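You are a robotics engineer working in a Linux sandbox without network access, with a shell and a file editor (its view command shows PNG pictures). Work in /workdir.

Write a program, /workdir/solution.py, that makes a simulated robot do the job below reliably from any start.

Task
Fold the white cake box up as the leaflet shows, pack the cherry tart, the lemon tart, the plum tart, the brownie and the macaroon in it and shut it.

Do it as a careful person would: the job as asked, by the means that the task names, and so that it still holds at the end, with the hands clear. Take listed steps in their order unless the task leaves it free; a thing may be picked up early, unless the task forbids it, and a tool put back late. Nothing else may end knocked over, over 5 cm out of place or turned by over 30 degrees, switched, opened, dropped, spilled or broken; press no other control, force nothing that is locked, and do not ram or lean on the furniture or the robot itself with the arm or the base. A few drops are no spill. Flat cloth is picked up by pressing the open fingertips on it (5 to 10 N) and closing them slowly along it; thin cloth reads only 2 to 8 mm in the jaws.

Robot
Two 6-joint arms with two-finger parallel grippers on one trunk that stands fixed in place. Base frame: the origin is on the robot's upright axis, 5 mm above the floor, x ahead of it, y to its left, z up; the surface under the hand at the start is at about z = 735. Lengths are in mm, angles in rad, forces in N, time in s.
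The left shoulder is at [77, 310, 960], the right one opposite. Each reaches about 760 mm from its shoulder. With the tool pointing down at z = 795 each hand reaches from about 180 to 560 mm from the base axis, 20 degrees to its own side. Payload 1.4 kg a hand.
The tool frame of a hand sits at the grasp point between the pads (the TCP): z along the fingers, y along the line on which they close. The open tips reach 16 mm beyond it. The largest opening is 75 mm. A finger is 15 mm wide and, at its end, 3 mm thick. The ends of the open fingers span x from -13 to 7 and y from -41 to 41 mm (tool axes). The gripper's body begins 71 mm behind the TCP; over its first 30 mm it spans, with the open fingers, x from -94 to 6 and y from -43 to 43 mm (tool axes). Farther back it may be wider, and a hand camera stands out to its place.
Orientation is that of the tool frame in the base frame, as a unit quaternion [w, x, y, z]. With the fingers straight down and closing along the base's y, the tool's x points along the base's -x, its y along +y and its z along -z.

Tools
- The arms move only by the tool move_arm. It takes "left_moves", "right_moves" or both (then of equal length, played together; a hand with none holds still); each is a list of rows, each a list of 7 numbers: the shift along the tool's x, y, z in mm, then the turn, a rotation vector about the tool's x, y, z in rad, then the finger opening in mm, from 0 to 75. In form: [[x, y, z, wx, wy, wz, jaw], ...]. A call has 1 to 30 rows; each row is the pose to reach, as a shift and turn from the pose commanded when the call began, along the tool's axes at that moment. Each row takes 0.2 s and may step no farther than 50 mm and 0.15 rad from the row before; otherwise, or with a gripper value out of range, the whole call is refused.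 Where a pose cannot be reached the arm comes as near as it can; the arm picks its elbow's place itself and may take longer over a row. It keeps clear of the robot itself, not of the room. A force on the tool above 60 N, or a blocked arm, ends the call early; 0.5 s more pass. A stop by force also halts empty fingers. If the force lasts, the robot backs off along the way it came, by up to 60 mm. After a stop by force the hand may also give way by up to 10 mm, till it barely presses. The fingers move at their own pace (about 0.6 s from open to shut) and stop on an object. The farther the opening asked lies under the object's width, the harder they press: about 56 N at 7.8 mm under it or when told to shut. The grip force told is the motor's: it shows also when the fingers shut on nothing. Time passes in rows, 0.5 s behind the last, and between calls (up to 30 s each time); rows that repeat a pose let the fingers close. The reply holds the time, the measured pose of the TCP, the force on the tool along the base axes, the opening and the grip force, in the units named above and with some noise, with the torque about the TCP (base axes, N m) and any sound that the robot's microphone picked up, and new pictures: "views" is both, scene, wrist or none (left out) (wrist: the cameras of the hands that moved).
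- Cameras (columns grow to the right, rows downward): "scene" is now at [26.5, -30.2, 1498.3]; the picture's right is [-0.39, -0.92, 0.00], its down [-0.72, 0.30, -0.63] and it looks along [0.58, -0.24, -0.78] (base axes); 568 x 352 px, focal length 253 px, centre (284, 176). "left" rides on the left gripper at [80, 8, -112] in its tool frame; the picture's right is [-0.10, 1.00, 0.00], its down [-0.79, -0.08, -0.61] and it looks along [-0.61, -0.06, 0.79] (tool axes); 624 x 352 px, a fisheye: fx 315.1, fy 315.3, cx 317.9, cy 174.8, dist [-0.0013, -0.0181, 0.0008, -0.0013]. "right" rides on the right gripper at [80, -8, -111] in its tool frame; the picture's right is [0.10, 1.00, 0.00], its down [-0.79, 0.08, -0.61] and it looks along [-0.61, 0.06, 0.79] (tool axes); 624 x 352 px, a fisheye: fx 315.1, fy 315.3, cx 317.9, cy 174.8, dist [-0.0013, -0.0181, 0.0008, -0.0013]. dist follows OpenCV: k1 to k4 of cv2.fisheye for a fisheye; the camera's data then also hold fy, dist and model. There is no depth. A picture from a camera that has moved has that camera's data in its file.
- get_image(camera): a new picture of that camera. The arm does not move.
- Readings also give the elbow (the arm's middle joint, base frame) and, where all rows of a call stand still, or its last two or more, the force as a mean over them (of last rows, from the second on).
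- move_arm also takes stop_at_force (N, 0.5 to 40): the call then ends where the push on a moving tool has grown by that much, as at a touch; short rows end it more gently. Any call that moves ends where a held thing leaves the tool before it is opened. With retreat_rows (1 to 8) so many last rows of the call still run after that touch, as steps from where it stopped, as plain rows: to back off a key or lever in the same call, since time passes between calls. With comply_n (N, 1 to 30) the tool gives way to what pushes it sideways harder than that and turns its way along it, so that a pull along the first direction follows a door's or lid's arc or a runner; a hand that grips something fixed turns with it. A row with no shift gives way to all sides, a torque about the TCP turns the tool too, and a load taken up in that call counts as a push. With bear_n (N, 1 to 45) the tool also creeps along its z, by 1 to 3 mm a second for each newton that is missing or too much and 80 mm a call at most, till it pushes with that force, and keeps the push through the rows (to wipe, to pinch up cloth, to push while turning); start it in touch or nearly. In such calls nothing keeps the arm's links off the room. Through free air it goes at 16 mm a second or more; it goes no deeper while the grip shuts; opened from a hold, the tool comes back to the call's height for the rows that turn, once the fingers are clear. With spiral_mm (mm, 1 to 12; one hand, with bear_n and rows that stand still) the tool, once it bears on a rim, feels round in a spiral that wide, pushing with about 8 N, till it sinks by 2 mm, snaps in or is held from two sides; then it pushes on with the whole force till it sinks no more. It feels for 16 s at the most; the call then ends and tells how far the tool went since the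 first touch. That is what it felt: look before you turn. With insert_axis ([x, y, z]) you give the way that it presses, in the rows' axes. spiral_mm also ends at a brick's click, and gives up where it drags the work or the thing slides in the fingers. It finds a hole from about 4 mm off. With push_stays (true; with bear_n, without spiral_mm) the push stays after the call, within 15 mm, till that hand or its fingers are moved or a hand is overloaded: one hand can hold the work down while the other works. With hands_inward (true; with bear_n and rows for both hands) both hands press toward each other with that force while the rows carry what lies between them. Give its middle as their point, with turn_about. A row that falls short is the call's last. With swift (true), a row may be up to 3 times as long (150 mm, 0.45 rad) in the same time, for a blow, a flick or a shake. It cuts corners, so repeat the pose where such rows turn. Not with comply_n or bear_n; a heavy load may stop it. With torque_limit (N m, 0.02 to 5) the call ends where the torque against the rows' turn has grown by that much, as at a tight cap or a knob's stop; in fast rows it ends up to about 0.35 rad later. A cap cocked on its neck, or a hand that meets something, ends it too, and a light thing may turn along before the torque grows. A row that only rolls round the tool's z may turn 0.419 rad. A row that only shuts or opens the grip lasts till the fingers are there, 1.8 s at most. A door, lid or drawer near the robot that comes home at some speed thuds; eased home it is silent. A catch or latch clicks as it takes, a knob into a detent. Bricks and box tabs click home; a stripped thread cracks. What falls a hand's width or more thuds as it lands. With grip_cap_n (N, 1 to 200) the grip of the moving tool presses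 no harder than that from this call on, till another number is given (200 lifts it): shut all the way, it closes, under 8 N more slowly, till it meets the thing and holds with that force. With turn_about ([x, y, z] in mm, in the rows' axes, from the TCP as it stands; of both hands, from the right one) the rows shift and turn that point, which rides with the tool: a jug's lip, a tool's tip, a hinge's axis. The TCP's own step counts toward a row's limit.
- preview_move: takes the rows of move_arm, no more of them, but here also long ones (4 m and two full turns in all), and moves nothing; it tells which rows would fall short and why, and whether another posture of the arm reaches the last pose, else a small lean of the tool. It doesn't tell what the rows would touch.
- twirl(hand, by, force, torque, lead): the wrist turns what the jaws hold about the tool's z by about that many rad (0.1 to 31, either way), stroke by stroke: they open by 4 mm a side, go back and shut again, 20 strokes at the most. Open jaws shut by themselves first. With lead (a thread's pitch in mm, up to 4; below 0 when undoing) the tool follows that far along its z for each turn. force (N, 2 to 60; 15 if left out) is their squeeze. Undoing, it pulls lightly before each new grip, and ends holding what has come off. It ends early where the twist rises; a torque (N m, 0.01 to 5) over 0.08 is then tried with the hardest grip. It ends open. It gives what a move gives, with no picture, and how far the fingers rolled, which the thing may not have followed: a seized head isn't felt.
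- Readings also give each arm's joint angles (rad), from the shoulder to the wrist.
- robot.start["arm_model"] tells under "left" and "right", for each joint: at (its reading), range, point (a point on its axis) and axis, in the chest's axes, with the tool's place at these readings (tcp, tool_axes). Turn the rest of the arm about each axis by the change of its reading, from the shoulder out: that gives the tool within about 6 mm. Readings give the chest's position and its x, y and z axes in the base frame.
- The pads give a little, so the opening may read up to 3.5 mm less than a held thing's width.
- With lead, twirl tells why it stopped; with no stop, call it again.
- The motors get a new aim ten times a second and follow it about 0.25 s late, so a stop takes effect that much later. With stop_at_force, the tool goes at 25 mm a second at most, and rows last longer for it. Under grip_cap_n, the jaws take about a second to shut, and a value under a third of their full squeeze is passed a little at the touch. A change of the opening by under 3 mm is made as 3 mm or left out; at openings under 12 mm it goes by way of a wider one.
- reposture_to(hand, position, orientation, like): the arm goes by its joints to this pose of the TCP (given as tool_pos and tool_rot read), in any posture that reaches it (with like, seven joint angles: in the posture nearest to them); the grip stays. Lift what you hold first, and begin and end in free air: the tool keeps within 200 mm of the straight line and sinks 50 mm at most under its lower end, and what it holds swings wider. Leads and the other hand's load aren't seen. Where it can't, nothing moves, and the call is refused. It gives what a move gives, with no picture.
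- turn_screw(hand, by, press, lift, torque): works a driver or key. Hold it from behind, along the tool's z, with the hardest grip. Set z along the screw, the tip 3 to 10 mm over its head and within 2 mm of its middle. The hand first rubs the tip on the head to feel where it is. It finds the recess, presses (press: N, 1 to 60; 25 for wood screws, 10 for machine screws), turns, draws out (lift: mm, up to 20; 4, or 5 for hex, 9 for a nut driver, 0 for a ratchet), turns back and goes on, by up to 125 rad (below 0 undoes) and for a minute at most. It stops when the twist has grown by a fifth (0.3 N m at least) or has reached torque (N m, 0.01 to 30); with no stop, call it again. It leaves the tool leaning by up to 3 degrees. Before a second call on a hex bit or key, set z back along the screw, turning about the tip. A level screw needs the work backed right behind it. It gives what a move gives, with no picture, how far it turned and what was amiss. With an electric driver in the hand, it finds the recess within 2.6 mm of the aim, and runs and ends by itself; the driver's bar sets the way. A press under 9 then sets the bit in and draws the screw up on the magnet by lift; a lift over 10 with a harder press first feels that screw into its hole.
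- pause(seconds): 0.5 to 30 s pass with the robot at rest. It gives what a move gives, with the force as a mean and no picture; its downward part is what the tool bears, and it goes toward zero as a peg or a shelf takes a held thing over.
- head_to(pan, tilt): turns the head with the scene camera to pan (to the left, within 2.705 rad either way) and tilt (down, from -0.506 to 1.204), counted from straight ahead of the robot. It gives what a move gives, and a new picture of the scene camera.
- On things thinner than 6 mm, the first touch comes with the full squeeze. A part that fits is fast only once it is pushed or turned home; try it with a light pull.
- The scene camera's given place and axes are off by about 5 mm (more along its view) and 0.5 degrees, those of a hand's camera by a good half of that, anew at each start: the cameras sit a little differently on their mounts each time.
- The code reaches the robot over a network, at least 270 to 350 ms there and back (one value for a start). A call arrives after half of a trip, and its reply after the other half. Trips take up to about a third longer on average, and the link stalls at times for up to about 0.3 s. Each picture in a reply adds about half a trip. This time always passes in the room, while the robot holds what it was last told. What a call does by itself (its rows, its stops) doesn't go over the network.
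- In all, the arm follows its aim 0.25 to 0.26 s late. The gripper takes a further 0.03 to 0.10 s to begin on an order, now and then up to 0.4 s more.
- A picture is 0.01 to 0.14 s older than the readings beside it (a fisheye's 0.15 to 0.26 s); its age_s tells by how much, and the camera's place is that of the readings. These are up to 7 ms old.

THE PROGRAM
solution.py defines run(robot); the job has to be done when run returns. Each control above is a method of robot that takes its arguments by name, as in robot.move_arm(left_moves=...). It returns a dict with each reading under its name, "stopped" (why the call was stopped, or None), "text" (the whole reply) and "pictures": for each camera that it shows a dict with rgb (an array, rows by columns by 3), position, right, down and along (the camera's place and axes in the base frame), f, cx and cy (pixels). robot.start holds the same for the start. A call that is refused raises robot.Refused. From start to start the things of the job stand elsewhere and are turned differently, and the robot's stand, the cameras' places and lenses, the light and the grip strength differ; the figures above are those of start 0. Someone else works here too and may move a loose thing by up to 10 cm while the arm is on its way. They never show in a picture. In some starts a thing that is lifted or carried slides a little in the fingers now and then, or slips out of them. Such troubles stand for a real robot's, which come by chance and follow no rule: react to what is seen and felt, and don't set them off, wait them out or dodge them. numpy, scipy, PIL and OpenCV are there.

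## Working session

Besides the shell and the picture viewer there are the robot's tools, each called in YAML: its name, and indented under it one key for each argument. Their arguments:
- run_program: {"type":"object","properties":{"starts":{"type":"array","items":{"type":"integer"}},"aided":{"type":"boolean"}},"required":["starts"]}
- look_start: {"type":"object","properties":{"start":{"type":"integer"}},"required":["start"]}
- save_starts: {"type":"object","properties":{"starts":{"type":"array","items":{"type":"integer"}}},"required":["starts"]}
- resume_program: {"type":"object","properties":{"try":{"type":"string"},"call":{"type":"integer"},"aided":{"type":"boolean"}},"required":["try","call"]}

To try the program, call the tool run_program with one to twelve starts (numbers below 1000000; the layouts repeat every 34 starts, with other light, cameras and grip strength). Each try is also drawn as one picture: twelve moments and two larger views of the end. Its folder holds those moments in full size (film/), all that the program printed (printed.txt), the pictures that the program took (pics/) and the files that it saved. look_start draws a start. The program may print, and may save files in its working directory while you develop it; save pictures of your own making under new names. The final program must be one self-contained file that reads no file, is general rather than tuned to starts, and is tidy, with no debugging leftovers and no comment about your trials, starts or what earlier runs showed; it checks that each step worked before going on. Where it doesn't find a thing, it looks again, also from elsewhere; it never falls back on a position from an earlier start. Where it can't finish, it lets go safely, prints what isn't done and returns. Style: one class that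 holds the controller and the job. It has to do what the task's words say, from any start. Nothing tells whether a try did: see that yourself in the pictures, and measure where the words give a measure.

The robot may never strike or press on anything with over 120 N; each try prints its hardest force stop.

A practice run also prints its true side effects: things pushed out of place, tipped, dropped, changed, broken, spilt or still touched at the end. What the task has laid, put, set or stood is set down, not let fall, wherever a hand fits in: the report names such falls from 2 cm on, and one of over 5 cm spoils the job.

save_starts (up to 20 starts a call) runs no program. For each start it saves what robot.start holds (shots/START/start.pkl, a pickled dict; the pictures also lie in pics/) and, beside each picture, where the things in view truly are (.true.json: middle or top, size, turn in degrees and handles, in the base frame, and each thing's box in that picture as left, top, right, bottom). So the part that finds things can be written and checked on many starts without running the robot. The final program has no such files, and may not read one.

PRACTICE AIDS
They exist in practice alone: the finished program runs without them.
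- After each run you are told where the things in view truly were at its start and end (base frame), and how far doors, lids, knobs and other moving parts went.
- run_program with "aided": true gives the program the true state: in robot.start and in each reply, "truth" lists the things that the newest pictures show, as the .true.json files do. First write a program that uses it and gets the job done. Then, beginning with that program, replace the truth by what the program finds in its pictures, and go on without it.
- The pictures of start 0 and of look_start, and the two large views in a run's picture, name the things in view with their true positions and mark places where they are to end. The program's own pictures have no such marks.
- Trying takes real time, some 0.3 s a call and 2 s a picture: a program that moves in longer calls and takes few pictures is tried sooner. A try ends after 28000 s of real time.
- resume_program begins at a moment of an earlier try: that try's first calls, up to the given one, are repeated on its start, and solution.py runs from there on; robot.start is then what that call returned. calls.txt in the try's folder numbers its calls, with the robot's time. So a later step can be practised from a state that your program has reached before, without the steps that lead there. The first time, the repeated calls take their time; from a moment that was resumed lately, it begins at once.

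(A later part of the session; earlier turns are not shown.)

```bash
cd /workdir; python3 - <<'E'
p='dev/p4_fold.py'; s=open(p).read()
a=s.index("    def bend(self"); b=s.index("    def unbend(")
new='''    def bend(self, name, stance, target, firm=FIRM):
        """One stroke on a flap, which stays held. Returns the angle planned and the maker of the waypoints.

        A flat flap is lifted by friction on its edge alone, so that takes a firm press and a harder pinch.
        """
        def plan():
            length, start, extent, height = self.profile(name)
            inset = min(48. if name == 'front' else 36., 68 - extent)
            path = self.stroke(length, inset, max(0., start), target + start - self.angle(name))
            at = partial(self.astride, self.crease(name), stance, inset)
            return path, at, at(0, 75, max(height + 20, 58))

        hand = stance.hand
        if np.linalg.norm(gap(self.goal[hand].pose, plan()[2].pose) * [1, 1, .3, 100, 100, 100]) > 25:
            self.hover(hand, lambda: plan()[2])
        path, at, above = plan()
        tilt = 1.3 * path[0][0]
        ways = [above, at(tilt, 75, 5), at(tilt, 75, -1)._replace(speed=30), at(tilt, 75, press=PRESS)]
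        ways = [way._replace(speed=way.speed or 100) for way in ways]
        if tilt:
            self.move(**{hand: ways}, hold=1)
            tilt, ways = self.balance(hand, at, tilt), []
        _, last_jaw, last_angle = path[-1]
        reached = last_angle - path[0][2] + self.angle(name)
        through, flat = reached > target - 3, self.angle(name) < FLAT
        press = firm if flat else PRESS
        ways.append(at(tilt, 75, press=press))
        for k, (step, jaw, angle) in enumerate([(tilt, *path[0][1:])] * 5 + path[1:]):
            pinch = jaw - (12 + min(step, 16) / 2 if flat else 9) * (angle < last_angle - 5 or not through)
            ways.append(at(step, 75 if flat and k < 5 else jaw, press=press)._replace(jaw=float(np.clip(pinch, last_jaw * through, 75))))
        self.move(**{hand: ways}, speed=45, hold=8 if through else 1, grip=.63 * firm if flat else 13)
        return reached, at

'''
s=s[:a]+new+s[b:]
s=s.replace('''        for _ in range(6):
            if self.angle(name) < enough:
                reached, at = self.bend(name, stance, target)''','''        for count in range(7):
            if self.angle(name) < enough and (count < 3 or self.angle(name) > 4):
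                reached, at = self.bend(name, stance, target, FIRM + 4 * min(count, 2))''')
s=s.replace("(0, 12, -12, 22)), room)","(0, 12, 22, -12)), room)")
s=s.replace('''            ways = [self.astride(frame, stance, 22, -4, 75, press=PRESS), at(TILT, 18, press=PRESS),
                    at(TILT, 60, press=PRESS), at(0, 75, 75)]''','''            ways = [self.astride(frame, stance, 22, -4, 75, press=FIRM), at(TILT, 18, press=PRESS),
                    at(TILT, 60, press=FIRM), at(0, 75, 75)]''')
open(p,'w').write(s)
p='dev/p0_head.py'; s=open(p).read()
s=s.replace('''# A stroke presses this hard (N) and rolls this far. A crease''','''# A stroke presses this hard, or firmly (N), and rolls this far. A crease''').replace("PRESS, TILT, SET, FLEX, FLAT, STEEP = 24., 32.","PRESS, FIRM, TILT, SET, FLEX, FLAT, STEEP = 24., 35., 32.")
open(p,'w').write(s)
E
cat dev/fk.sh; cat dev/exp.py; cat dev/p7_shut.py; cat dev/fake.py
```

```text
#!/bin/bash
# compact fake runs, two at a time
cd /workdir; export OMP_NUM_THREADS=1 OPENBLAS_NUM_THREADS=1
printf '%s\n' "$@" | xargs -P2 -I{} sh -c 'python3 dev/fake.py {} > /tmp/fk_{}.txt 2>&1'
for n in "$@"; do echo "== $n: $(grep -E 'SLIDE|EXC|grip|END|Error|DRAG' /tmp/fk_$n.txt | sed 's/  */ /g' | tr '\n' ';' | cut -c1-${W:-420})"; done
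def exp(s): s.work()

    # ------------------------------------------------------------------ shutting

    def behind(self, stance, point, lean=60, force=(0, 0), finger=1):
        """The lower (1) or upper (-1) fingertip of a wide open hand at a point (out, up) from the back crease."""
        return self.fingertip(self.crease('back'), stance, point, -lean, 75, force, finger * 37.5)

    def before(self, stance, point):
        """The tip of a shut hand at a point (out, up) from the front crease."""
        return self.fingertip(self.crease('front'), stance, point, -45, 0)

    def tucking(self, stance, point, force=(0, 0)):
        """The outer fingertip at a point (out, up) from the front crease, the inner one placed to keep the lid down."""
        return self.fingertip(self.crease('front'), stance, point, -28, 36, force, 18)

    def on_lid(self, stance, height, jaw, press=0.):
        """The inner fingertip at a height over the front of the lid, the outer one clear of it."""
        return self.fingertip(self.crease('front'), stance, (-46, height), -10, jaw, (0, -press), -jaw / 2)

    def lid_ways(self, stance):
        """The upper finger swings the lid over while the lower one comes to stand behind the box; the hand leaves."""
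        at = partial(self.behind, stance)
        arc = finer([(190, np.clip(self.angle('back') + .8 * self.angle('lid') - 8, 23, 62)), (170, 62), (80, 90)], 5)
        swing = [at(polar(*arc[0]) + [70, z], finger=-1) for z in (40, 0)] + [at(polar(*point), finger=-1) for point in arc]
        swing += [at((18, 8), force=(-1.5, 0)), at((2, 5), force=(-2, -1.5)), at((2, 2), force=(-2, -4))._replace(speed=30),
                  at((2, 2), force=(-2, -18))]
        return swing, [at((2, 2)), at((20, 30)), at((50, 90), 50), at((90, 130), 45)]

    def shut_stances(self):
        points, chosen = self.obstacles(box=False), {}

        def front_ways(front):
            return [self.before(front, (12, 24)), self.before(front, (25, 130)),
                    self.tucking(front, (-40, 185)), self.tucking(front, (-15, 46)), self.on_lid(front, 39, 70), self.on_lid(front, 80, 70)]

        def room(rear):
            swing, leave = self.lid_ways(rear)
            least = self.room('right', [*swing[::3], swing[-1], leave[-1]], points)
            if least > 0:
                own, chosen[rear] = self.roomiest(self.stances(['left'], [0], (8, 18, 28, 0)),
                                                  lambda front: self.room('left', front_ways(front), points, swing[-1]))
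                least = min(least, own)
            return least

        least, rear = self.roomiest(self.stances(['right'], [0], (12, 0, 22)), room)
        return least, (chosen.get(rear), rear)

    def on_flap(self, distance, off=0.):
        """The point (out, up) from the front crease that lies off the flap's outer face, at a distance from its crease."""
        point = [0, PANELS['flap'][1][1] + distance, -off]
        return apply(inverse(self.crease('front')) @ self.box() @ self.panel_poses()['flap'], point)[1:]

    def tuck(self, stance):
        """One finger bends the flap in behind the front wall; the other keeps the lid down, and then presses it home."""
        def finger():
            return max(apply(inverse(self.crease('front')) @ self.tool('left'), TIP + [[0, 18, 0], [0, -18, 0]])[:, 1:].tolist())

        at, lid = partial(self.tucking, stance), partial(self.on_lid, stance)
        over = self.on_flap(21, 25)
        self.move(left=[at((25, over[1])), at(over), at(self.on_flap(21)), at((-14, 112), (-.5, -.6)), at((-13, 85), (-2, -.8))], speed=60); rep(self,'left','front','back','lid','flap')
        for push in range(3, 9):
            reply = self.move(left=[at((-16, 66), (-push, -.8))], speed=40, hold=3, views='both')
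            self.loosen(8, 2, back=(86, 2), lid=(78, 3), flap=(88, 12))
            self.see(reply); rep(self,'left','front','back','lid','flap')
            root = self.on_flap(0)
            if (root + LENGTH['flap'] * unit(finger() - root))[0] < -11.5:
                break
        else:
            raise Trouble('the flap did not bend far enough')
        self.move(left=[at((-15, 54), (-push, -1.5)), at((-13, 45), (-push, -2))], speed=30, hold=3); rep(self,'left','front','back','lid','flap')
        if finger()[1] > 52:
            raise Trouble('the flap did not go in behind the front wall')
        self.move(left=[lid(60, 36, 1.5), *[lid(58, 70, 1.5)] * 3, lid(39, 70, 6)], speed=50, hold=3); rep(self,'left','front','back','lid','flap')
        self.move(left=[lid(39, 70), lid(80, 70)], speed=60); rep(self,'left','front','back','lid','flap')

    def bring_down(self, front, rear):
        """One hand swings the lid over and stops the box; the other tucks the flap in."""
        at = partial(self.before, front)
        self.park(*HANDS)
        self.hover('right', lambda: self.lid_ways(rear)[0][0])
        self.hover('left', lambda: at((25, 60)))
        self.move(left=[at((12, 24)), at((2, 24))], speed=60, hold=1)
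        swing, leave = self.lid_ways(rear)
        self.move(right=swing, speed=60, hold=2)
        self.loosen(6, 2, back=(90, 2), lid=(max(47, self.angle('lid')), 6))
        self.see(self.move(left=[at((10, 26)), at((30, 70)), at((25, 130))], speed=80, hold=2, views='both'))
        self.tuck(front)
        self.loosen(back=(87, 2), lid=(95, 2), flap=(84, 5))
        self.see(self.move(right=leave, left=[at((60, 130))], speed=80, hold=8, views='both'), 'back', 'lid')

    def shut(self, choice):
        """Brings the lid down, if it is not, and sees with both hands away that it lies level and hides the pastries."""
        def level():
            return self.angle('back') > 80 and abs(self.angle('back') + self.angle('lid') - 182) < 5

        try:
            if not level():
                self.bring_down(*choice)
            self.park(*HANDS)
            view = self.views(self.call('get_image', camera='scene')['pictures'])[0]
            places = {kind: np.r_[apply(self.box(), [*points.mean(0)[:2], CARD]), 0] for kind, points in self.packed.items()}
            if not level() or sum(self.spot(view, kind, place[None])[0] > .17 for kind, place in places.items()) > 1:
                raise Trouble('the lid does not stay down')
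        except Trouble:
            if self.angle('lid') > 30:
                self.loosen(back=(52, 8), lid=(48, 8), flap=(55, 10))
            raise
"""kinematic stand-in for the robot, to catch slips in the code before a real try"""
import sys,pickle,copy; sys.path.insert(0,'/workdir'); sys.path.insert(0,'/workdir/dev')
import numpy as np, json, os
import solution as S
import glob
def scene_reply(n):
    f=f'/workdir/shots/{n%34}/parked.pkl'
    if not os.path.exists(f):
        for g in sorted(glob.glob('/workdir/runs/0[5-9]*/log.pkl')+glob.glob('/workdir/runs/[1-9]*/log.pkl')):
            if int(g.split('start')[1].split('/')[0])%34==n%34:
                r=[r for k,r,e in pickle.load(open(g,'rb')) if k=='head_to']
                if r: pickle.dump(r[0],open(f,'wb')); break
    return pickle.load(open(f,'rb'))
class FDev(S.Dev):
    def calibrate(s,h): pass
class Fake:
    Dev=FDev
    def head_to(s,**k): return {**s.rep(),'pictures':scene_reply(s.n)['pictures']}
    get_image=head_to
    class Refused(Exception): pass
    fake=True
    def __init__(s,n):
        s.n=n; n%=34; s.cap={}
        s.start=pickle.load(open(f'/workdir/shots/{n}/start.pkl','rb'))
        s.start['truth']=[t for c in('scene','left','right') for t in json.load(open(f'/workdir/shots/{n}/pics/000_{c}.true.json'))['things']]
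        s.r={k:v for k,v in s.start.items() if k!='pictures'}; s.k=S.CakeBoxPacker(s); s.T={h:s.k.forward(h,s.k.aim[h])[0] for h in S.HANDS}; s.a=dict(s.k.aim); s.r['t']=0.
        if hasattr(S,'STATE'):
            import base64,zlib; st=pickle.loads(zlib.decompress(base64.b64decode(S.STATE))); s.r=dict(st['reading'],text='',stopped=None); s.T={h:s.k.forward(h,st['aim'][h])[0] for h in S.HANDS}; s.a=dict(st['aim'])
    def rep(s): return {**s.r,'pictures':{}}
    def move_arm(s,views=None,**kw):
        for h in S.HANDS:
            rows=kw.get(h+'_moves')
            if not rows: continue
            s.cap[h]=kw.get('grip_cap_n',s.cap.get(h))
            assert len(rows)<=30; prev=np.eye(4); n=len(rows)
            for r in rows:
                M=S.pose(S.rotation(r[3:6]),r[:3]); g=S.gap(prev,M); prev=M
                assert np.linalg.norm(g[:3])<=50 and np.linalg.norm(g[3:])<=.15,g
                assert 0<=r[6]<=75
                S.SPAN+=[[-.06],[.06]]; q=s.k.solve(h,s.T[h]@M); S.SPAN-=[[-.06],[.06]]
                assert q is not None; s.a[h]=np.clip(s.a[h],q-S.JOINT_LAG,q+S.JOINT_LAG)
            s.T[h]=s.T[h]@M; s.r[h+'_joint angles']=np.insert(s.a[h],2,0).tolist(); s.r[h+'_tool_pos']=s.k.forward(h,s.a[h])[0][:3,3].tolist(); s.r[h+'_gripper_width']=max(r[6],40*(s.cap.get(h)==2.5))
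        s.r['t']+=n*.2+.9
        return s.rep()
    def __getattr__(s,n): return lambda **k: s.rep()
if __name__=='__main__':
    os.chdir('/tmp')
    for a in sys.argv[1:]:
        f=Fake(int(a)); s=S.run(f); print('== start',a); print('\n'.join(l for l in s.lines if not any(w in l for w in os.environ.get('HIDE','  bend').split(','))))
```

```bash
cd /workdir; for r in runs/068_start25 runs/068_start26 runs/068_start28; do echo == $r; awk '/ROLL THE/{f=1} /RIGHT WING/{f=0} f' $r/notes.txt | cut -c1-175 | head -48; done; python3 - <<'E'
import glob,re
for f in sorted(glob.glob('/workdir/runs/0[4-6]*/notes.txt')):
    t=open(f).read()
    if 'ROLL THE' in t:
        print(f.split('/')[3],t.count('ROLL THE'),[(l.split()[0],l.count('click'),l.split()[-1]) for l in t.splitlines() if 'heard' in l and 'click' in l])
E
```

```text
== runs/068_start25
 86 ROLL THE INNER WALL OVER AND LOCK ITS TABS (r+1/-50/12 l+1/45/0) room 11 cpu 1
 87   see 0.81   ERR box[-4.6  2.7 -0.7] -0.2 t0
 88   bend front plan 84 jaw 54 w 54 g 0.0
 89   see 0.81 front=83 top=67   ERR box[-5.   0.5 -0.4] -0.1 t0 ERR fearL 93/100
 89 [[28, 93], [63, 42]] -56 F [-2.  0.  1.] w 59.7 g 0.1 [84, 62, 4, 98, 100, 76, 74] [438.0, -105.0, 745.0] 0
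 90 [[-49, 42], [-5, -3]] -45 F [ 1.  9. 17.] w 60.2 g 3.7 [93, 70, 14, 116, 118, 84, 84] [436.0, -110.0, 745.0] 0
 91 [[-49, 39], [-5, -4]] -45 F [-0.  9. 19.] w 59.5 g 0.1 [91, 80, 10, 117, 119, 87, 87] [436.0, -110.0, 745.0] 0
 92 [[-39, 15], [-4, 0]] -23 F [-1. 10. 33.] w 35.7 g 31.5 [91, 50, 73, 102, 108, 89, 92] [436.0, -110.0, 745.0] 0
 93 !! stopped in row 7 (left hand): the force on the tool passed its limit at 94  roll_down
 93 FAIL a move ended early (stopped in row 7 (left hand): the force on the tool passed its limit at 94 N (the readings ['double_wall:1333', 'roll_down:1290', 'move:465']
 99   see 0.72 front=53 inner=51 moved [-8.2 19.6  6.9]  ERR fearR 91/84 ERR sideL 76/85
 99 ROLL THE INNER WALL OVER AND LOCK ITS TABS (r+1/-50/12 l+1/45/0) room 10 cpu 1
100   see 0.77   ERR fearR 91/84 ERR sideL 77/85
101   bend front plan 84 jaw 63 w 63 g 0.1
102   see 0.60 front=92 top=50   ERR front 92/84
102 [[31, 92], [66, 40]] -56 F [ 3. -1. -1.] w 60.0 g 0.0 [84, 58, 47, 89, '-', 82, 82] [428.0, -85.0, 745.0] 0
103 [[-40, 37], [5, -4]] -42 F [-0.  8. 21.] w 58.7 g 0.0 [84, 58, 47, 88, '-', 82, 82] [428.0, -85.0, 745.0] 0
104 [[-40, 37], [5, -4]] -42 F [ 1. 10. 21.] w 58.7 g 0.0 [87, 57, 48, 92, '-', 83, 83] [428.0, -85.0, 745.0] 0
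105 [[-17, -5], [8, -12]] -16 F [-0.  6. 32.] w 23.6 g 1.0 [89, 60, 100, 90, '-', 86, 86] [429.0, -84.0, 745.0] 0
106 [[-17, -5], [8, -12]] -16 F [ 0.  6. 32.] w 23.4 g 0.0 [88, 73, 87, 89, '-', 87, 87] [429.0, -84.0, 745.0] 0
108 [[-10, 4], [3, 3]] -4 F [ 1. -1.  2.] w 10.8 g 41.9 [90, 70, 107, 90, '-', 88, 88] [427.0, -86.0, 746.0] 0
109 [[-24, 68], [18, 68]] 0 F [-0.  1. -1.] w 39.7 g 0.0 [90, 70, 107, 90, '-', 88, 88] [425.0, -88.0, 745.0] 0
109   see 0.84 front=91 inner=109   ERR top 81/70
111   see 0.73   ERR top 81/70 ERR inner 98/107
114   see 0.70   ERR top 81/71
114 FAIL the tabs did not click home ['double_wall:1340']
116   see 0.85 front=90 inner=111   ERR top 82/71
116 ROLL THE INNER WALL OVER AND LOCK ITS TABS (r+1/-50/12 l+1/45/0) room 11 cpu 1
117   see 0.74   ERR top 81/71
119 [[-10, 6], [1, 5]] -3 F [ 6. -7.  1.] w 8.4 g 59.7 [90, 71, 110, '-', '-', 88, 88] [426.0, -89.0, 750.0] 3
120 [[-23, 69], [20, 70]] 0 F [ 0.  0. -1.] w 40.5 g 0.0 [90, 70, 108, '-', '-', 88, 88] [426.0, -83.0, 745.0] 0
120   see 0.83 front=90 inner=110 moved [1.3 3.2 0.1]  ERR top 81/70
121   see 0.86   ERR top 81/70 ERR inner 98/108
124   see 0.87   ERR top 81/70 ERR inner 98/107
124 FAIL the tabs did not click home ['double_wall:1340']
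126   see 0.63 front=88 inner=111   ERR top 81/70
126 ROLL THE INNER WALL OVER AND LOCK ITS TABS (r+1/-50/12 l+1/45/0) room 11 cpu 1
128   see 0.73   ERR top 81/70
130 [[-10, 5], [1, 5]] -3 F [ 2. -4.  2.] w 8.6 g 60.2 [90, 72, 108, 90, '-', 88, 88] [427.0, -86.0, 749.0] 2
131 !! heard: click, click squeeze_home
131 [[-23, 70], [19, 70]] 0 F [ 3. -3. -2.] w 39.5 g 0.1 [89, 81, 98, 90, '-', 88, 88] [427.0, -81.0, 745.0] 0
131   see 0.85 front=90 inner=110   ERR inner 110/98
133   see 0.71   ERR box[-4.7  2.7 -0.5] 0.4 t0
135   see 0.60   ERR box[-4.5  3.4 -0.5] 0.5 t0 ERR top 81/94 ERR inner 98/85
== runs/068_start26
 92 ROLL THE INNER WALL OVER AND LOCK ITS TABS (r+1/-50/12 l+1/45/0) room 11 cpu 1
 93   see 0.80   ERR box[ 1.  -7.6 -1.8] -0.8 t0
 94   bend front plan 84 jaw 55 w 54 g 0.1
 96   see 0.76 front=84 top=64   ERR box[  0.7 -10.   -2.1] -0.5 t0
 96 [[30, 89], [65, 38]] -56 F [-1.  2.  1.] w 59.9 g 0.0 [82, 60, 4, 93, 93, 76, 77] [454.0, -119.0, 739.0] 0
 97 [[-48, 42], [-4, -2]] -45 F [-0.  7. 17.] w 60.5 g 3.2 [92, 69, 18, 114, 113, 84, 84] [455.0, -124.0, 739.0] 0
 98 [[-48, 40], [-4, -3]] -44 F [-0.  6. 18.] w 59.6 g 0.1 [91, 78, 11, 113, 112, 87, 87] [455.0, -124.0, 739.0] 0
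 99 [[-24, -2], [0, -10]] -18 F [ 2.  8. 32.] w 22.9 g 2.7 [88, 64, 97, 90, 89, 90, 87] [455.0, -125.0, 739.0] 0
100 !! stopped in row 1 (left hand): the held thing left the tool; the commanded p roll_down
101 [[-21, -3], [2, -10]] -18 F [-1.  7. 34.] w 22.5 g 0.2 [88, 75, 86, 89, 89, 88, 88] [454.0, -125.0, 739.0] 0
104 [[-19, 5], [-5, 4]] -4 F [ 0. -6.  3.] w 11.5 g 45.4 [90, 71, 106, 90, 90, 88, 88] [457.0, -126.0, 740.0] 0
105 [[-20, 63], [23, 65]] 2 F [-1. 11. -2.] w 40.3 g 0.1 [89, 71, 106, 90, 90, 88, 88] [455.0, -121.0, 739.0] 0
105   see 0.85 front=90 inner=110   ERR box[  1.9 -10.3  -2.3] -2.0 t0 ERR top 81/71
106   see 0.85   ERR box[  1.3 -10.5  -2.5] -1.7 t0 ERR top 81/71
109   see 0.81   ERR box[  1.4 -10.7  -2.6] -1.7 t0 ERR top 81/71
109 FAIL the tabs did not click home ['double_wall:1340']
112   see 0.86 front=88 inner=96   ERR box[  1.7 -10.7  -2.5] -1.6 t0 ERR top 81/71 ERR inner 96/105
112 ROLL THE INNER WALL OVER AND LOCK ITS TABS (r+1/-50/12 l+1/45/0) room 10 cpu 1
114   see 0.80   ERR box[  2.2 -10.3  -2.8] -1.7 t0 ERR top 81/71 ERR inner 96/105
116 [[-11, 5], [0, 5]] -4 F [ 0. -2.  3.] w 8.5 g 60.4 [90, 72, 108, 90, '-', 88, 88] [456.0, -123.0, 744.0] 4
117 [[-23, 71], [20, 71]] 0 F [ 0.  2. -0.] w 40.3 g 0.1 [89, 80, 98, 90, '-', 88, 88] [453.0, -119.0, 739.0] 0
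117   see 0.84 front=90 inner=110   ERR box[  2.5 -10.8  -2.8] -1.1 t0 ERR inner 110/98
118 !! heard: click, click park
120   see 0.86   ERR box[ 1.8 -8.4 -2.8] -0.7 t0
122   see 0.85   ERR box[ 2.1 -9.1 -2.8] -0.7 t0
122 SLIDE [ 455.1 -128.1  216.3] -> [ 460. -100.  177.]
122   grip (sideR r+1/0/0) 17 of 17
124   see 0.79   ERR box[  2.3 -10.2  -2.8] -0.8 t0
127   see 0.85   ERR box[ 2.1 -8.8 -2.8] -1.4 t0
== runs/068_start28
118 ROLL THE INNER WALL OVER AND LOCK ITS TABS (r+1/-50/12 l+1/45/0) room 11 cpu 1
121   bend front plan 84 jaw 53 w 54 g 0.3
122   see 0.76 front=81 top=67  
122 [[27, 93], [62, 41]] -56 F [-0. -1. -0.] w 59.5 g 0.0 [82, 62, 2, 91, 92, 79, 78] [423.0, -88.0, 749.0] 0
123 [[-57, 39], [-13, -5]] -45 F [-1.  5. 17.] w 59.8 g 0.1 [91, 80, 8, 109, 109, 87, 87] [416.0, -99.0, 749.0] 0
124 [[-57, 39], [-13, -5]] -45 F [-1.  4. 19.] w 59.5 g 0.1 [82, 90, 8, 97, 97, 88, 88] [417.0, -102.0, 749.0] 0
125 [[-36, -3], [-11, -13]] -20 F [-3.  5. 29.] w 24.2 g 11.0 [88, 98, 59, 90, 90, 90, 90] [419.0, -100.0, 749.0] 0
126 [[-36, -3], [-11, -12]] -20 F [-2.  6. 30.] w 24.2 g 10.9 [88, 98, 59, 90, 90, 90, 90] [419.0, -100.0, 749.0] 0
128 [[-12, 5], [2, 4]] -4 F [-1.  1. -0.] w 10.8 g 47.1 [90, 71, 106, 90, 90, 90, 90] [420.0, -89.0, 750.0] 0
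129 [[-23, 68], [19, 68]] 0 F [ 4. -5.  1.] w 39.7 g 0.0 [90, 70, 108, 90, 90, 90, 90] [426.0, -87.0, 750.0] 0
129   see 0.90 front=90 inner=110 moved [ 4.2 -0.1  0.2]  ERR top 81/70
130   see 0.88   ERR top 81/70 ERR inner 98/108
133   see 0.87   ERR top 81/70 ERR inner 98/107
133 FAIL the tabs did not click home ['double_wall:1340']
135   see 0.67 front=88 inner=110   ERR top 81/70
135 ROLL THE INNER WALL OVER AND LOCK ITS TABS (r+1/-50/12 l+1/45/0) room 11 cpu 1
137   see 0.80   ERR top 81/70
139 [[-8, 4], [3, 4]] -3 F [ 2. -3.  3.] w 8.7 g 55.0 [90, 72, 108, 90, '-', 88, 88] [425.0, -88.0, 753.0] 2
140 [[-20, 66], [22, 67]] 1 F [ 2. -1. -2.] w 39.7 g 0.1 [90, 72, 108, 90, '-', 88, 88] [431.0, -98.0, 809.0] 1
140 FAIL the box does not look as it should ['double_wall:1334', 'squeeze_home:1304', 'see:1937', 'see:870']
143 !! heard: click, click look_again
143 FAIL the box does not look as it should ['look_again:1861', 'see:1937', 'see:870']
145 FAIL the box does not look as it should ['look_again:1861', 'see:1937', 'see:870']
146 END t 692 cpu 82
055_start16 2 []
055_start24 3 [('150', 2, 'lock')]
063_start24 1 []
068_start25 4 [('131', 2, 'squeeze_home')]
068_start26 2 [('118', 2, 'park')]
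068_start28 2 [('143', 2, 'look_again')]
```

```bash
cd /workdir; cat dev/tab.py | head -20; cat > dev/tab2.py <<'E'
import sys,glob,pickle; sys.path.insert(0,'/workdir/dev'); import lib as S, numpy as np
def tab(f,t,i):
    a=np.radians(np.cumsum([f,t,i])); L=np.array([41.2,6.8,41.7]); return -86.5-L@np.cos(a),1.5+L@np.sin(a)
for g in sorted(glob.glob('/workdir/runs/*/log.pkl')):
    n=g.split('/')[3]
    if not int(sys.argv[1])<=int(n[:3])<=int(sys.argv[2]): continue
    try: L=pickle.load(open(g,'rb'))
    except Exception: continue
    out=[];last=None;ck=0
    for it in L:
        r=it[1]; e=it[2] if len(it)>2 else None
        if not isinstance(r,dict): continue
        T={S.TN.get(t['name'].replace('white cake box ','')):t.get('now') for t in r.get('truth',[])}
        c='click' in r.get('text','')
        if c: out.append('CLICK'); ck=1
        if all(k in T for k in('front','top','inner')):
            a=(T['front'],T['top'],T['inner']); v,z=tab(*a)
            if sum(a)>255 and ck<4 and (last is None or abs(v-last[0])+abs(z-last[1])>.25):
                out.append(f"{e['n'] if e else ''}:{v:.1f}/{z:.1f}(w{r['left_gripper_width']:.0f})"); last=v,z; ck+=ck>0
    if len(out)>1: print(n,' '.join(out[:16]))
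E
python3 dev/tab2.py 40 68
```

```text
"""tab.py N... : table maps for layouts (fake survey)"""
import sys; sys.path.insert(0,'/workdir/dev')
from logs import *
import fake, solution as S
ims=[]
for a in sys.argv[1:]:
    f=fake.Fake(int(a)); s=fake.FDev(f); s.survey()
    v=s.views(fake.scene_reply(int(a))['pictures'])[0]
    rgb,shown=s.from_above(v,S.GRID,s.x[2]); im=cv2.resize(rgb.astype(np.uint8),None,fx=2,fy=2,interpolation=cv2.INTER_CUBIC)
    for m,c in((s.table>0,(0,255,0)),(s.free>0,(255,0,0))):
        cs,_=cv2.findContours(cv2.resize(m.astype(np.uint8),None,fx=2,fy=2),cv2.RETR_LIST,cv2.CHAIN_APPROX_NONE); cv2.drawContours(im,cs,-1,c,1)
    ims.append(im[::-1,::-1][170:490,20:-60])
sheet(ims,4,labels=sys.argv[1:],k=.48)
045_start5 138:-79.0/2.0(w75) 139:-80.2/1.9(w75) 141:-78.9/1.9(w75)
049_start5 :-78.9/1.9(w0) 215:-79.2/1.8(w0)
055_start24 141:-71.7/3.7(w16) 148:-71.2/3.8(w74) CLICK 150:-79.0/2.3(w40)
058_start24 132:-80.1/3.8(w9) 133:-80.1/4.5(w8)
061_start24 134:-71.2/3.8(w18) 135:-71.4/3.7(w17) 136:-71.7/3.7(w17) 137:-72.2/3.7(w16)
062_start24 126:-71.1/4.4(w18) 128:-73.7/3.7(w15) 131:-80.3/3.5(w8)
063_start24 134:-72.4/3.7(w16) 135:-80.2/3.3(w8) 140:-80.2/3.1(w9) 141:-80.1/2.7(w9) 142:-79.0/2.4(w40)
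065_start24 :-79.0/2.4(w40) CLICK 150:-79.0/2.1(w75)
068_start25 108:-77.9/3.4(w11) 114:-77.6/3.4(w75) 119:-80.3/3.2(w8) 120:-78.7/3.4(w40) 123:-78.4/3.4(w75) 130:-80.2/3.1(w9) CLICK 131:-79.0/2.2(w40) 134:-79.0/0.8(w74)
068_start26 104:-77.4/3.4(w12) 108:-77.2/3.3(w75) 109:-77.0/3.4(w75) 116:-80.2/3.1(w8) 117:-79.0/2.2(w40) CLICK 253:-79.0/2.0(w0)
068_start28 128:-77.6/3.4(w11) 129:-78.8/3.4(w40) 132:-78.5/3.3(w74) 133:-78.3/3.4(w75) 139:-80.2/3.1(w9) CLICK 143:-79.0/2.2(w75)
```

```bash
cd /workdir; rm -f /tmp/*.png; python3 dev/ov.py 2 1 068_28:LS:140 068_28:LS:143 ; python3 - <<'E'
import pickle
L=pickle.load(open('/workdir/runs/068_start28/log.pkl','rb'))
for k,r,e in L:
    if e and 138<=e['n']<=144 and r:
        b=[t for t in r.get('truth',[]) if t['name']=='white cake box']
        print(e['n'],e['tag'],r['left_tool_pos'],r['left_gripper_width'],r['left_grasp_force'],r['left_ft_force'],b and (b[0]['centre'],b[0]['tilt']),[l for l in r['text'].splitlines() if 'heard' in l], [round(x[6]) for x in e['args'].get('left_moves',[])])
E
```

```text
138 work/attempt/double_wall [457.0, -8.7, 776.3] 45.6 0.0 [-1.5, 1.5, 2.1] ([426.0, -87.0, 750.0], 0) [] [46, 46, 46, 46, 46]
139 attempt/double_wall/squeeze_home [452.1, -3.3, 769.6] 8.7 55.0 [2.4, -2.3, 3.0] ([425.0, -88.0, 753.0], 2) [] [22, 0, 0, 0, 0]
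140 attempt/double_wall/squeeze_home [453.9, 0.0, 831.6] 39.7 0.1 [2.1, -0.6, -2.1] ([431.0, -98.0, 809.0], 1) [] [0, 40, 40, 40, 40, 40, 40, 40, 40, 40]
141 failed/let_go/lift_off [455.0, -1.4, 832.9] 57.7 0.1 [0.9, -0.2, -1.0] ([433.0, -108.0, 810.0], 1) [] [58, 58, 58, 58]
142 let_go/lift_off/park [251.6, 479.3, 997.6] 74.7 0.0 [3.3, 1.2, 0.4] ([216.0, 362.0, 988.0], 23) [] [58, 75, 75, 75, 75, 75, 75, 75, 75, 75, 75, 75, 75, 75, 75, 75, 75, 75, 75, 75, 75, 75]
143 work/attempt/look_again [363.4, -25.2, 877.8] 74.7 0.0 [-2.8, 1.6, -0.2] ([339.0, 18.0, 793.0], 20) ['heard: click, click'] [75, 75, 75, 75, 75, 75, 75, 75, 75, 75, 75, 75, 75, 75, 75, 75, 75, 75, 75, 75, 75, 75, 75]
144 let_go/lift_off/park [250.8, 477.3, 999.1] 74.7 0.1 [1.3, -1.9, -1.8] ([339.0, 18.0, 793.0], 20) [] [75, 75, 75, 75, 75, 75, 75, 75, 75, 75, 75, 75, 75, 75, 75, 75, 75, 75, 75, 75, 75]
```

View /tmp/a.png

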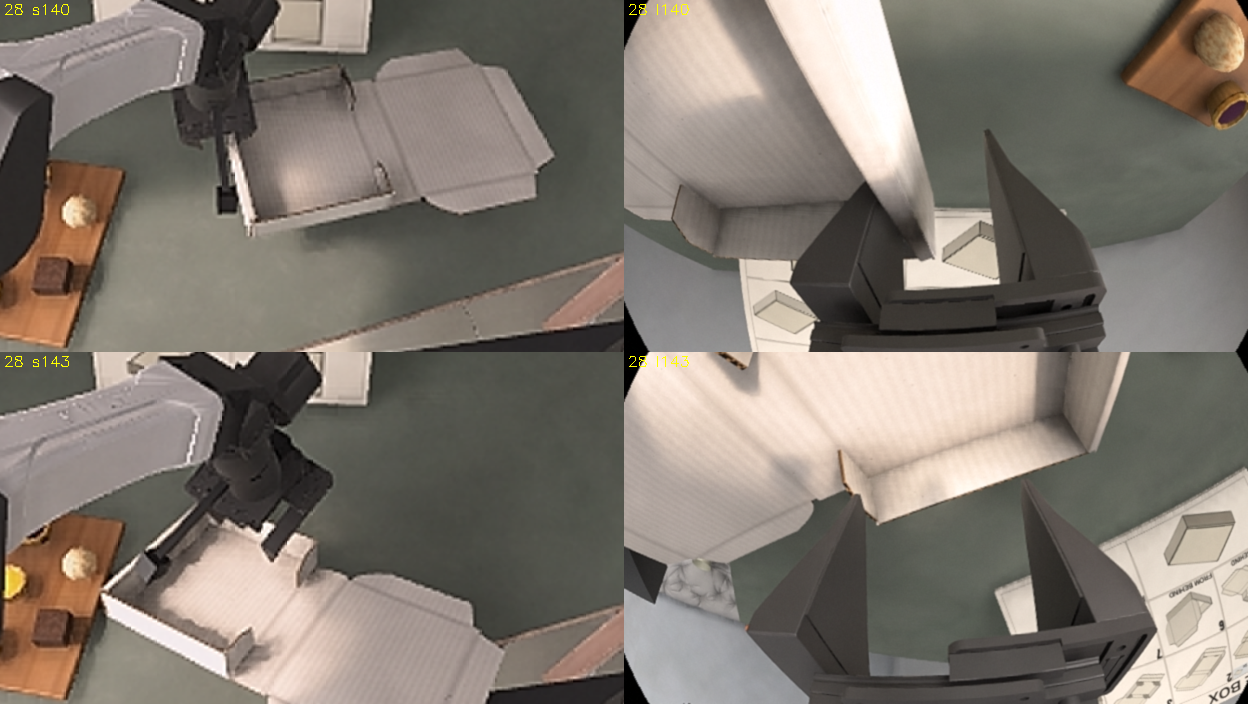

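```bash
cd /workdir; python3 - <<'E'
p='dev/p4_fold.py'; s=open(p).read()
a=s.index("        self.move(**{hand: roll}, speed=45, hold=2, grip=40)"); b=s.index("    def press_home(")
new='''        for _ in range(3):
            self.move(**{hand: roll}, speed=45, hold=3, grip=40); rep(self,'left','front',*WATCH)
            if self.reading[hand + '_gripper_width'] < roll[-1].jaw + 6:
                break
            self.move(**{hand: roll[::-2] + level[:-3:-1]}, speed=45, hold=3); rep(self,'left','front',*WATCH)
        else:
            self.move(**{hand: level[::-1]}, speed=60)
            raise Trouble('the inner wall jams on the ears')
        self.move(**{hand: [roll[-1]._replace(push=roll[-1].push / 3)],
                     holder.hand: [*[back(75, press=PRESS)] * 3, back(75, press=6), back(75, 4), held(TILT, 75, 70)]}, speed=80); rep(self,'left','front',*WATCH)
        self.loosen(**LOCKED)
        self.park(holder.hand)

    def squeeze_home(self, stance):
        """The jaws squeeze and rock the double wall till its tabs are over their slots, and ease off to let them sink in."""
        hand, at = stance.hand, partial(self.fingertip, self.crease('front'), stance)
        low, high = (-3.4, 8), (-3.4, 70)
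        self.move(**{hand: [at((-8, 5), -3, 22, (0, -5)), at(low, -2, 0, (0, -3))]}, speed=40, hold=6, grip=200); rep(self,'left','front',*WATCH)
        for _ in range(3):
            if self.reading[hand + '_gripper_width'] > 9.5:
                rocking = ((-7, 5), (-7, 5), (0, 15), (10, 20), (10, 20), (10, 20), (0, 5))
                self.move(**{hand: [at(low, tilt, 0, (0, -press)) for tilt, press in rocking]}, speed=45, hold=1); rep(self,'left','front',*WATCH)
        for grip in (32, 22, 14):
            self.move(**{hand: [at(low, 1, 0, (0, -3))]}, hold=3, grip=grip); rep(self,'left','front',*WATCH)
        reply = self.move(**{hand: [at(low, 0, 0), *[at(low, 0, 40)] * 4, at(high, 0, 40)]}, speed=80, hold=2, views='both'); rep(self,'left','front',*WATCH)
        self.see(reply, 'front', 'inner')

'''
s=s[:a]+new+s[b:]
open(p,'w').write(s)
p='dev/dbg.py'; s=open(p).read()
s=s.replace("s.truth['white cake box']['centre'],s.truth['white cake box']['tilt'])","s.truth['white cake box']['centre'],s.truth['white cake box']['tilt'],tab(s) if 'inner' in names else '')")
s+='''def tab(s):
    a=np.radians(np.cumsum([s.truth[k]['now'] for k in WATCH[:3]])); L=np.array([41.2,6.8,41.7]); return f'tab {-86.5-L@np.cos(a):.1f}/{1.5+L@np.sin(a):.1f}'
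'''
open(p,'w').write(s)
E
cat > dev/e_x.py <<'E'
def exp(s):
    s.squeeze_home(s.upright(Stance('left',1,45,0))[1]); s.loosen(**LOCKED); s.press_home(); rep(s,'left','front',*WATCH)
E
dev/mk.sh dev/e_x.py runs/068_start28 127
```

```text
(no output)
```

resume_program:
  try: "068_start28"
  call: 127
  aided: true

```text
start 28: the program ran to its end; ended at 629 s after 9 calls; force stops 0; side effects: none; picture: runs/082_start28/film.png
truly, at the start (base frame, mm): white cake box middle [420.0, -83.0, 749.0], turned -165.0 degrees; cherry tart middle [314.0, 300.0, 771.0], turned 163.0 degrees; white cake box inside top [421.0, -85.0, 751.0], turned -165.0 degrees; lemon tart middle [390.0, 276.0, 771.0], turned -160.0 degrees; plum tart middle [466.0, 252.0, 771.0], turned -123.0 degrees; brownie middle [325.0, 218.0, 772.0], turned 171.0 degrees; macaroon middle [411.0, 191.0, 772.0], turned 163.0 degrees; white cake box right front ear middle [279.0, -9.0, 749.0], turned to 0.0 degrees (shut 90.0, open 0.0); cooling board middle [379.0, 241.0, 754.0], turned -107.0 degrees; white cake box right side middle [307.0, -114.0, 749.0], turned to 0.0 degrees (shut 90.0, open 0.0); white cake box front wall middle [392.0, 21.0, 749.0], turned to -0.0 degrees (shut 90.0, open 0.0); white cake box wall top middle [386.0, 44.0, 749.0], turned to -0.0 degrees (shut 90.0, open 0.0); white cake box inner wall middle [379.0, 66.0, 749.0], turned to 0.0 degrees (shut 90.0, open 0.0); white cake box right back ear middle [336.0, -217.0, 749.0], turned to 0.0 degrees (shut 90.0, open 0.0); white cake box left front ear middle [504.0, 53.0, 749.0], turned to 0.0 degrees (shut 90.0, open 0.0); white cake box back wall middle [449.0, -186.0, 749.0], turned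 to -0.0 degrees (shut 90.0, open 0.0)
truly, at the end (base frame, mm): white cake box middle [424.0, -103.0, 750.0], turned -175.0 degrees; cherry tart middle [314.0, 300.0, 771.0], turned 163.0 degrees; white cake box inside top [424.0, -105.0, 751.0], turned -175.0 degrees; lemon tart middle [390.0, 276.0, 771.0], turned -160.0 degrees; plum tart middle [466.0, 252.0, 771.0], turned -123.0 degrees; brownie middle [325.0, 218.0, 772.0], turned 171.0 degrees; macaroon middle [411.0, 191.0, 772.0], turned 163.0 degrees; white cake box wall top middle [417.0, -20.0, 791.0], turned to 82.1 degrees (shut 90.0, open 0.0); white cake box inner wall middle [417.0, -24.0, 771.0], turned to 96.8 degrees (shut 90.0, open 0.0); white cake box front wall middle [416.0, -17.0, 770.0], turned to 89.3 degrees (shut 90.0, open 0.0); white cake box left side middle [520.0, -95.0, 770.0], turned to 89.1 degrees (shut 90.0, open 0.0); white cake box right side middle [327.0, -111.0, 770.0], turned to 89.0 degrees (shut 90.0, open 0.0); white cake box right back ear middle [357.0, -193.0, 770.0], turned to 88.7 degrees (shut 90.0, open 0.0); white cake box left back ear middle [504.0, -181.0, 770.0], turned to 87.9 degrees (shut 90.0, open 0.0); white cake box back wall middle [433.0, -210.0, 750.0], turned to -0.0 degrees (shut 90.0, open 0.0); cooling board middle [379.0, 241.0, 754.0], turned -107.0 degrees
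truly, parts that move: white cake box right front ear turns from 90 (shut) to 0 (open) degrees: 0 at the start, -14.9 to 147.1 on the way, 89.5 at the end; white cake box right side turns from 90 (shut) to 0 (open) degrees: 0 at the start, 0 to 141.4 on the way, 89 at the end; white cake box front wall turns from 90 (shut) to 0 (open) degrees: -0 at the start, -0.1 to 91.4 on the way, 89.3 at the end; white cake box wall top turns from 90 (shut) to 0 (open) degrees: -0 at the start, -0.1 to 122.6 on the way, 82.1 at the end; white cake box inner wall turns from 90 (shut) to 0 (open) degrees: 0 at the start, 0 to 108.9 on the way, 96.8 at the end; white cake box right back ear turns from 90 (shut) to 0 (open) degrees: 0 at the start, -14.9 to 172 on the way, 88.7 at the end; white cake box left front ear turns from 90 (shut) to 0 (open) degrees: 0 at the start, -16.2 to 142.9 on the way, 89.5 at the end; white cake box back wall turns from 90 (shut) to 0 (open) degrees: -0 at the start, -1.7 to 0.3 on the way, -0 at the end
```

```bash
cd /workdir; cat runs/$(ls runs | tail -1)/notes.txt | cut -c1-170
```

```text
128 [[-7, 6], [4, 6]] -2 F [-1. -0.  1.] w 8.7 g 44.3 [90, 71, 109, 90, 90, 90, 90] [423.0, -86.0, 753.0] 1 tab -80.2/3.2
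129 [[-9, 5], [2, 5]] 1 F [ 3. -2.  0.] w 8.7 g 33.8 [90, 72, 108, 90, 90, 90, 90] [425.0, -87.0, 750.0] 0 tab -80.2/3.0
130 [[-8, 5], [3, 5]] 1 F [-2.  3.  2.] w 9.0 g 22.5 [90, 73, 108, 90, 90, 90, 90] [425.0, -86.0, 750.0] 0 tab -80.2/3.0
131 [[-8, 5], [4, 5]] 1 F [-1.  1.  1.] w 9.0 g 17.3 [90, 73, 107, 90, 90, 90, 90] [424.0, -86.0, 750.0] 0 tab -80.2/3.0
132 [[-21, 65], [22, 66]] 1 F [ 2. -2. -1.] w 40.0 g 0.2 [90, 75, 105, 90, 90, 89, 89] [425.0, -99.0, 804.0] 4 tab -79.9/2.7
132   see 0.51 front=73 inner=42 moved [ 26.6 -24.    1.3]  ERR box[ 25.7 -12.1 -53.2] -0.2 t4 ERR front 73/90 ERR inner 42/105
133 !! heard: click, click hover
133   see 0.90 moved [-24.9   8.2  -1.7] 
136 [[-6, 72], [-5, 72]] -9 F [-5.  6. -1.] w 75.0 g 0.0 [89, 82, 97, 90, 90, 89, 89] [424.0, -103.0, 750.0] 0 tab -79.0/2.0
136 END t 629 cpu 6
```

```bash
cd /workdir; python3 - <<'E'
p='dev/p4_fold.py'; s=open(p).read()
a=s.index("    def squeeze_home("); b=s.index("    def press_home(")
new='''    def squeeze_home(self, stance):
        """The jaws squeeze and rock the double wall till its tabs are over their slots, and ease off to let them sink in.

        The fingertips stay well above the inner wall's foot, where they would get caught.
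        """
        hand, at = stance.hand, partial(self.fingertip, self.crease('front'), stance)
        low, high = (-3.4, 13), (-3.4, 70)
        self.move(**{hand: [*[at((-8, 13), -2, 38)] * 4, at(low, -2, 0)]}, speed=70, hold=6, grip=200); rep(self,'left','front',*WATCH)
        for _ in range(3):
            if self.reading[hand + '_gripper_width'] > 9.5:
                rocking = ((-7, 5), (-7, 5), (0, 15), (10, 20), (10, 20), (10, 20), (0, 5))
                self.move(**{hand: [at(low, tilt, 0, (0, -press)) for tilt, press in rocking]}, speed=45, hold=1); rep(self,'left','front',*WATCH)
        for grip in (30, 20, 12):
            self.move(**{hand: [at(low, 1, 0, (0, -3))]}, hold=3, grip=grip); rep(self,'left','front',*WATCH)
        reply = self.move(**{hand: [at(low, 0, 0), *[at(low, 0, 40)] * 4, at(high, 0, 40)]}, speed=80, hold=2, views='both'); rep(self,'left','front',*WATCH)
        self.see(reply, 'front', 'inner')

'''
s=s[:a]+new+s[b:]
s=s.replace('''        stance = self.upright(roller)[1]
        if down():
            self.park(holder.hand)
            self.hover(roller.hand, lambda: self.fingertip(self.crease('front'), stance, (-8, 70), 0, 46))
            self.move(**{roller.hand: [self.fingertip(self.crease('front'), stance, (-8, z), 0, 46) for z in (70, 8)]}, speed=80)
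        else:
            self.roll_down(holder, roller)
''','''        stance = self.upright(roller)[1]
        if down():
            self.park(holder.hand)
            self.hover(roller.hand, lambda: at(70, 46))
            self.move(**{roller.hand: [at(70, 46), at(13, 46)]}, speed=80)
        else:
            self.roll_down(holder, roller)
            self.move(**{roller.hand: [at(10, 22), at(10, 13)]}, speed=40, hold=3, grip=22); rep(self,'left','front',*WATCH)
''')
s=s.replace('''self.angle('inner') > 245

''','''self.angle('inner') > 245

        def at(height, jaw):
            return self.fingertip(self.crease('front'), stance, (-8, height), -2, jaw)

''')
open(p,'w').write(s)
E
cat > dev/e_x.py <<'E'
def exp(s):
    st=s.upright(Stance('left',1,45,0))[1]; at=lambda z,j:s.fingertip(s.crease('front'),st,(-8,z),-2,j)
    s.move(left=[at(10,22),at(10,13)],speed=40,hold=3,grip=22); rep(s,'left','front',*WATCH)
    s.move(left=[at(13,38)]*4); rep(s,'left','front',*WATCH)
    s.squeeze_home(st); s.loosen(**LOCKED); s.press_home(); rep(s,'left','front',*WATCH)
E
dev/mk.sh dev/e_x.py runs/068_start28 127
```

```text
(no output)
```

resume_program:
  try: "068_start28"
  call: 127
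  aided: true

```text
start 28: the program ran to its end; ended at 637 s after 12 calls; force stops 0; side effects: none; picture: runs/083_start28/film.png
truly, at the start (base frame, mm): white cake box middle [420.0, -83.0, 749.0], turned -165.0 degrees; cherry tart middle [314.0, 300.0, 771.0], turned 163.0 degrees; white cake box inside top [421.0, -85.0, 751.0], turned -165.0 degrees; lemon tart middle [390.0, 276.0, 771.0], turned -160.0 degrees; plum tart middle [466.0, 252.0, 771.0], turned -123.0 degrees; brownie middle [325.0, 218.0, 772.0], turned 171.0 degrees; macaroon middle [411.0, 191.0, 772.0], turned 163.0 degrees; white cake box right front ear middle [279.0, -9.0, 749.0], turned to 0.0 degrees (shut 90.0, open 0.0); cooling board middle [379.0, 241.0, 754.0], turned -107.0 degrees; white cake box right side middle [307.0, -114.0, 749.0], turned to 0.0 degrees (shut 90.0, open 0.0); white cake box front wall middle [392.0, 21.0, 749.0], turned to -0.0 degrees (shut 90.0, open 0.0); white cake box wall top middle [386.0, 44.0, 749.0], turned to -0.0 degrees (shut 90.0, open 0.0); white cake box inner wall middle [379.0, 66.0, 749.0], turned to 0.0 degrees (shut 90.0, open 0.0); white cake box right back ear middle [336.0, -217.0, 749.0], turned to 0.0 degrees (shut 90.0, open 0.0); white cake box left front ear middle [504.0, 53.0, 749.0], turned to 0.0 degrees (shut 90.0, open 0.0); white cake box back wall middle [449.0, -186.0, 749.0], turned to -0.0 degrees (shut 90.0, open 0.0)
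truly, at the end (base frame, mm): white cake box middle [419.0, -129.0, 750.0], turned -177.0 degrees; cherry tart middle [314.0, 300.0, 771.0], turned 163.0 degrees; white cake box inside top [419.0, -131.0, 751.0], turned -177.0 degrees; lemon tart middle [390.0, 276.0, 771.0], turned -160.0 degrees; brownie middle [325.0, 218.0, 772.0], turned 171.0 degrees; macaroon middle [411.0, 191.0, 772.0], turned 163.0 degrees; white cake box wall top middle [412.0, -17.0, 783.0], turned to 60.8 degrees (shut 90.0, open 0.0); white cake box inner wall middle [414.0, -37.0, 791.0], turned to 59.0 degrees (shut 90.0, open 0.0); white cake box front wall middle [413.0, -29.0, 765.0], turned to 48.4 degrees (shut 90.0, open 0.0); white cake box left front ear middle [486.0, -39.0, 771.0], turned to 85.0 degrees (shut 90.0, open 0.0); white cake box right front ear middle [342.0, -49.0, 771.0], turned to 86.5 degrees (shut 90.0, open 0.0); white cake box left side middle [517.0, -123.0, 770.0], turned to 87.1 degrees (shut 90.0, open 0.0); white cake box right side middle [322.0, -135.0, 770.0], turned to 86.8 degrees (shut 90.0, open 0.0); white cake box left back ear middle [498.0, -209.0, 771.0], turned to 87.5 degrees (shut 90.0, open 0.0); white cake box right back ear middle [350.0, -217.0, 771.0], turned to 88.3 degrees (shut 90.0, open 0.0); cooling board middle [379.0, 241.0, 754.0], turned -107.0 degrees
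truly, parts that move: white cake box right front ear turns from 90 (shut) to 0 (open) degrees: 0 at the start, 0 to 86.5 on the way, 86.5 at the end; white cake box right side turns from 90 (shut) to 0 (open) degrees: 0 at the start, 0 to 90.2 on the way, 86.8 at the end; white cake box front wall turns from 90 (shut) to 0 (open) degrees: -0 at the start, -0 to 90 on the way, 48.4 at the end; white cake box wall top turns from 90 (shut) to 0 (open) degrees: -0 at the start, -0 to 97.4 on the way, 60.8 at the end; white cake box inner wall turns from 90 (shut) to 0 (open) degrees: 0 at the start, 0 to 110.4 on the way, 59 at the end; white cake box right back ear turns from 90 (shut) to 0 (open) degrees: 0 at the start, 0 to 88.8 on the way, 88.3 at the end; white cake box left front ear turns from 90 (shut) to 0 (open) degrees: 0 at the start, 0 to 85 on the way, 85 at the end; white cake box back wall turns from 90 (shut) to 0 (open) degrees: -0 at the start, -1.2 to 2.6 on the way, -0.5 at the end
```

```bash
cd /workdir; cat runs/$(ls runs | tail -1)/notes.txt | cut -c1-170
```

```text
128 [[-31, 14], [-5, 12]] -5 F [-1.  0. -1.] w 23.9 g 20.6 [88, 96, 61, '-', '-', 90, 90] [422.0, -93.0, 753.0] 3 tab -64.0/4.0
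129 [[-32, 17], [8, 16]] -3 F [ 2. -2. -1.] w 37.8 g 0.5 [87, 93, 43, '-', '-', 89, 89] [422.0, -80.0, 750.0] 0 tab -51.1/14.3
130 [[-14, 17], [-1, 16]] -3 F [ 1. -1.  0.] w 10.2 g 51.0 [90, 71, 106, '-', '-', 89, 89] [423.0, -91.0, 750.0] 0 tab -77.5/3.4
131 [[-15, 15], [-4, 14]] -1 F [ 3. -4.  6.] w 8.4 g 42.8 [90, 70, 110, '-', '-', 88, 88] [424.0, -95.0, 752.0] 2 tab -80.2/3.4
132 [[-12, 15], [-1, 15]] 1 F [-5.  4.  3.] w 8.7 g 28.0 [90, 70, 110, '-', '-', 88, 88] [425.0, -90.0, 750.0] 0 tab -80.2/3.3
133 [[-10, 15], [1, 15]] 1 F [-3.  3.  2.] w 8.7 g 22.5 [90, 70, 110, '-', '-', 88, 88] [425.0, -89.0, 750.0] 0 tab -80.2/3.3
134 [[-10, 14], [1, 15]] 1 F [-2.  2.  3.] w 9.0 g 12.3 [90, 70, 110, '-', '-', 88, 88] [424.0, -89.0, 750.0] 0 tab -80.2/3.3
135 [[-25, 68], [18, 68]] 0 F [ 1. -2. -1.] w 40.0 g 0.2 [52, 60, 58, '-', '-', 86, 86] [422.0, -86.0, 749.0] 0 tab -68.1/47.6
135   see 0.87 front=49 inner=36   ERR top 81/60 ERR inner 36/58
136   see 0.48 moved [-1.5 10.3  0.1]  ERR box[ 2.2 10.2  1.6] 0.5 t0 ERR front 89/52 ERR top 81/60 ERR inner 98/58
139   see 0.66 moved [ -2.6 -50.6  -1.7]  ERR front 89/48 ERR top 81/61 ERR inner 98/59
139 [[44, 73], [46, 73]] -9 F [-4.  4. -1.] w 75.0 g 0.0 [48, 61, 59, '-', '-', 87, 87] [419.0, -129.0, 750.0] 0 tab -70.8/47.3
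139 END t 636 cpu 6
```

```bash
cd /workdir; cat > dev/e_x.py <<'E'
def exp(s):
    st=s.upright(Stance('left',1,45,0))[1]; at=partial(s.fingertip,s.crease('front'),st); low=(-3.4,13)
    for grip in (9,7,5,3,2,1):
        s.move(left=[at(low,1,0,(0,-3))],hold=3,grip=grip); rep(s,'left','front',*WATCH)
    s.move(left=[at(low,0,40)],hold=8); rep(s,'left','front',*WATCH)
E
dev/mk.sh dev/e_x.py runs/083_start28 134; tail -12 runs/083_start28/calls.txt | cut -c1-100
```

```text
128 600.7 s move_arm
129 602.4 s move_arm
130 606.0 s move_arm
131 609.6 s move_arm
132 611.3 s move_arm
133 612.9 s move_arm
134 614.6 s move_arm
135 617.6 s move_arm
136 626.9 s move_arm
137 631.0 s move_arm
138 633.3 s move_arm
139 636.3 s move_arm
```

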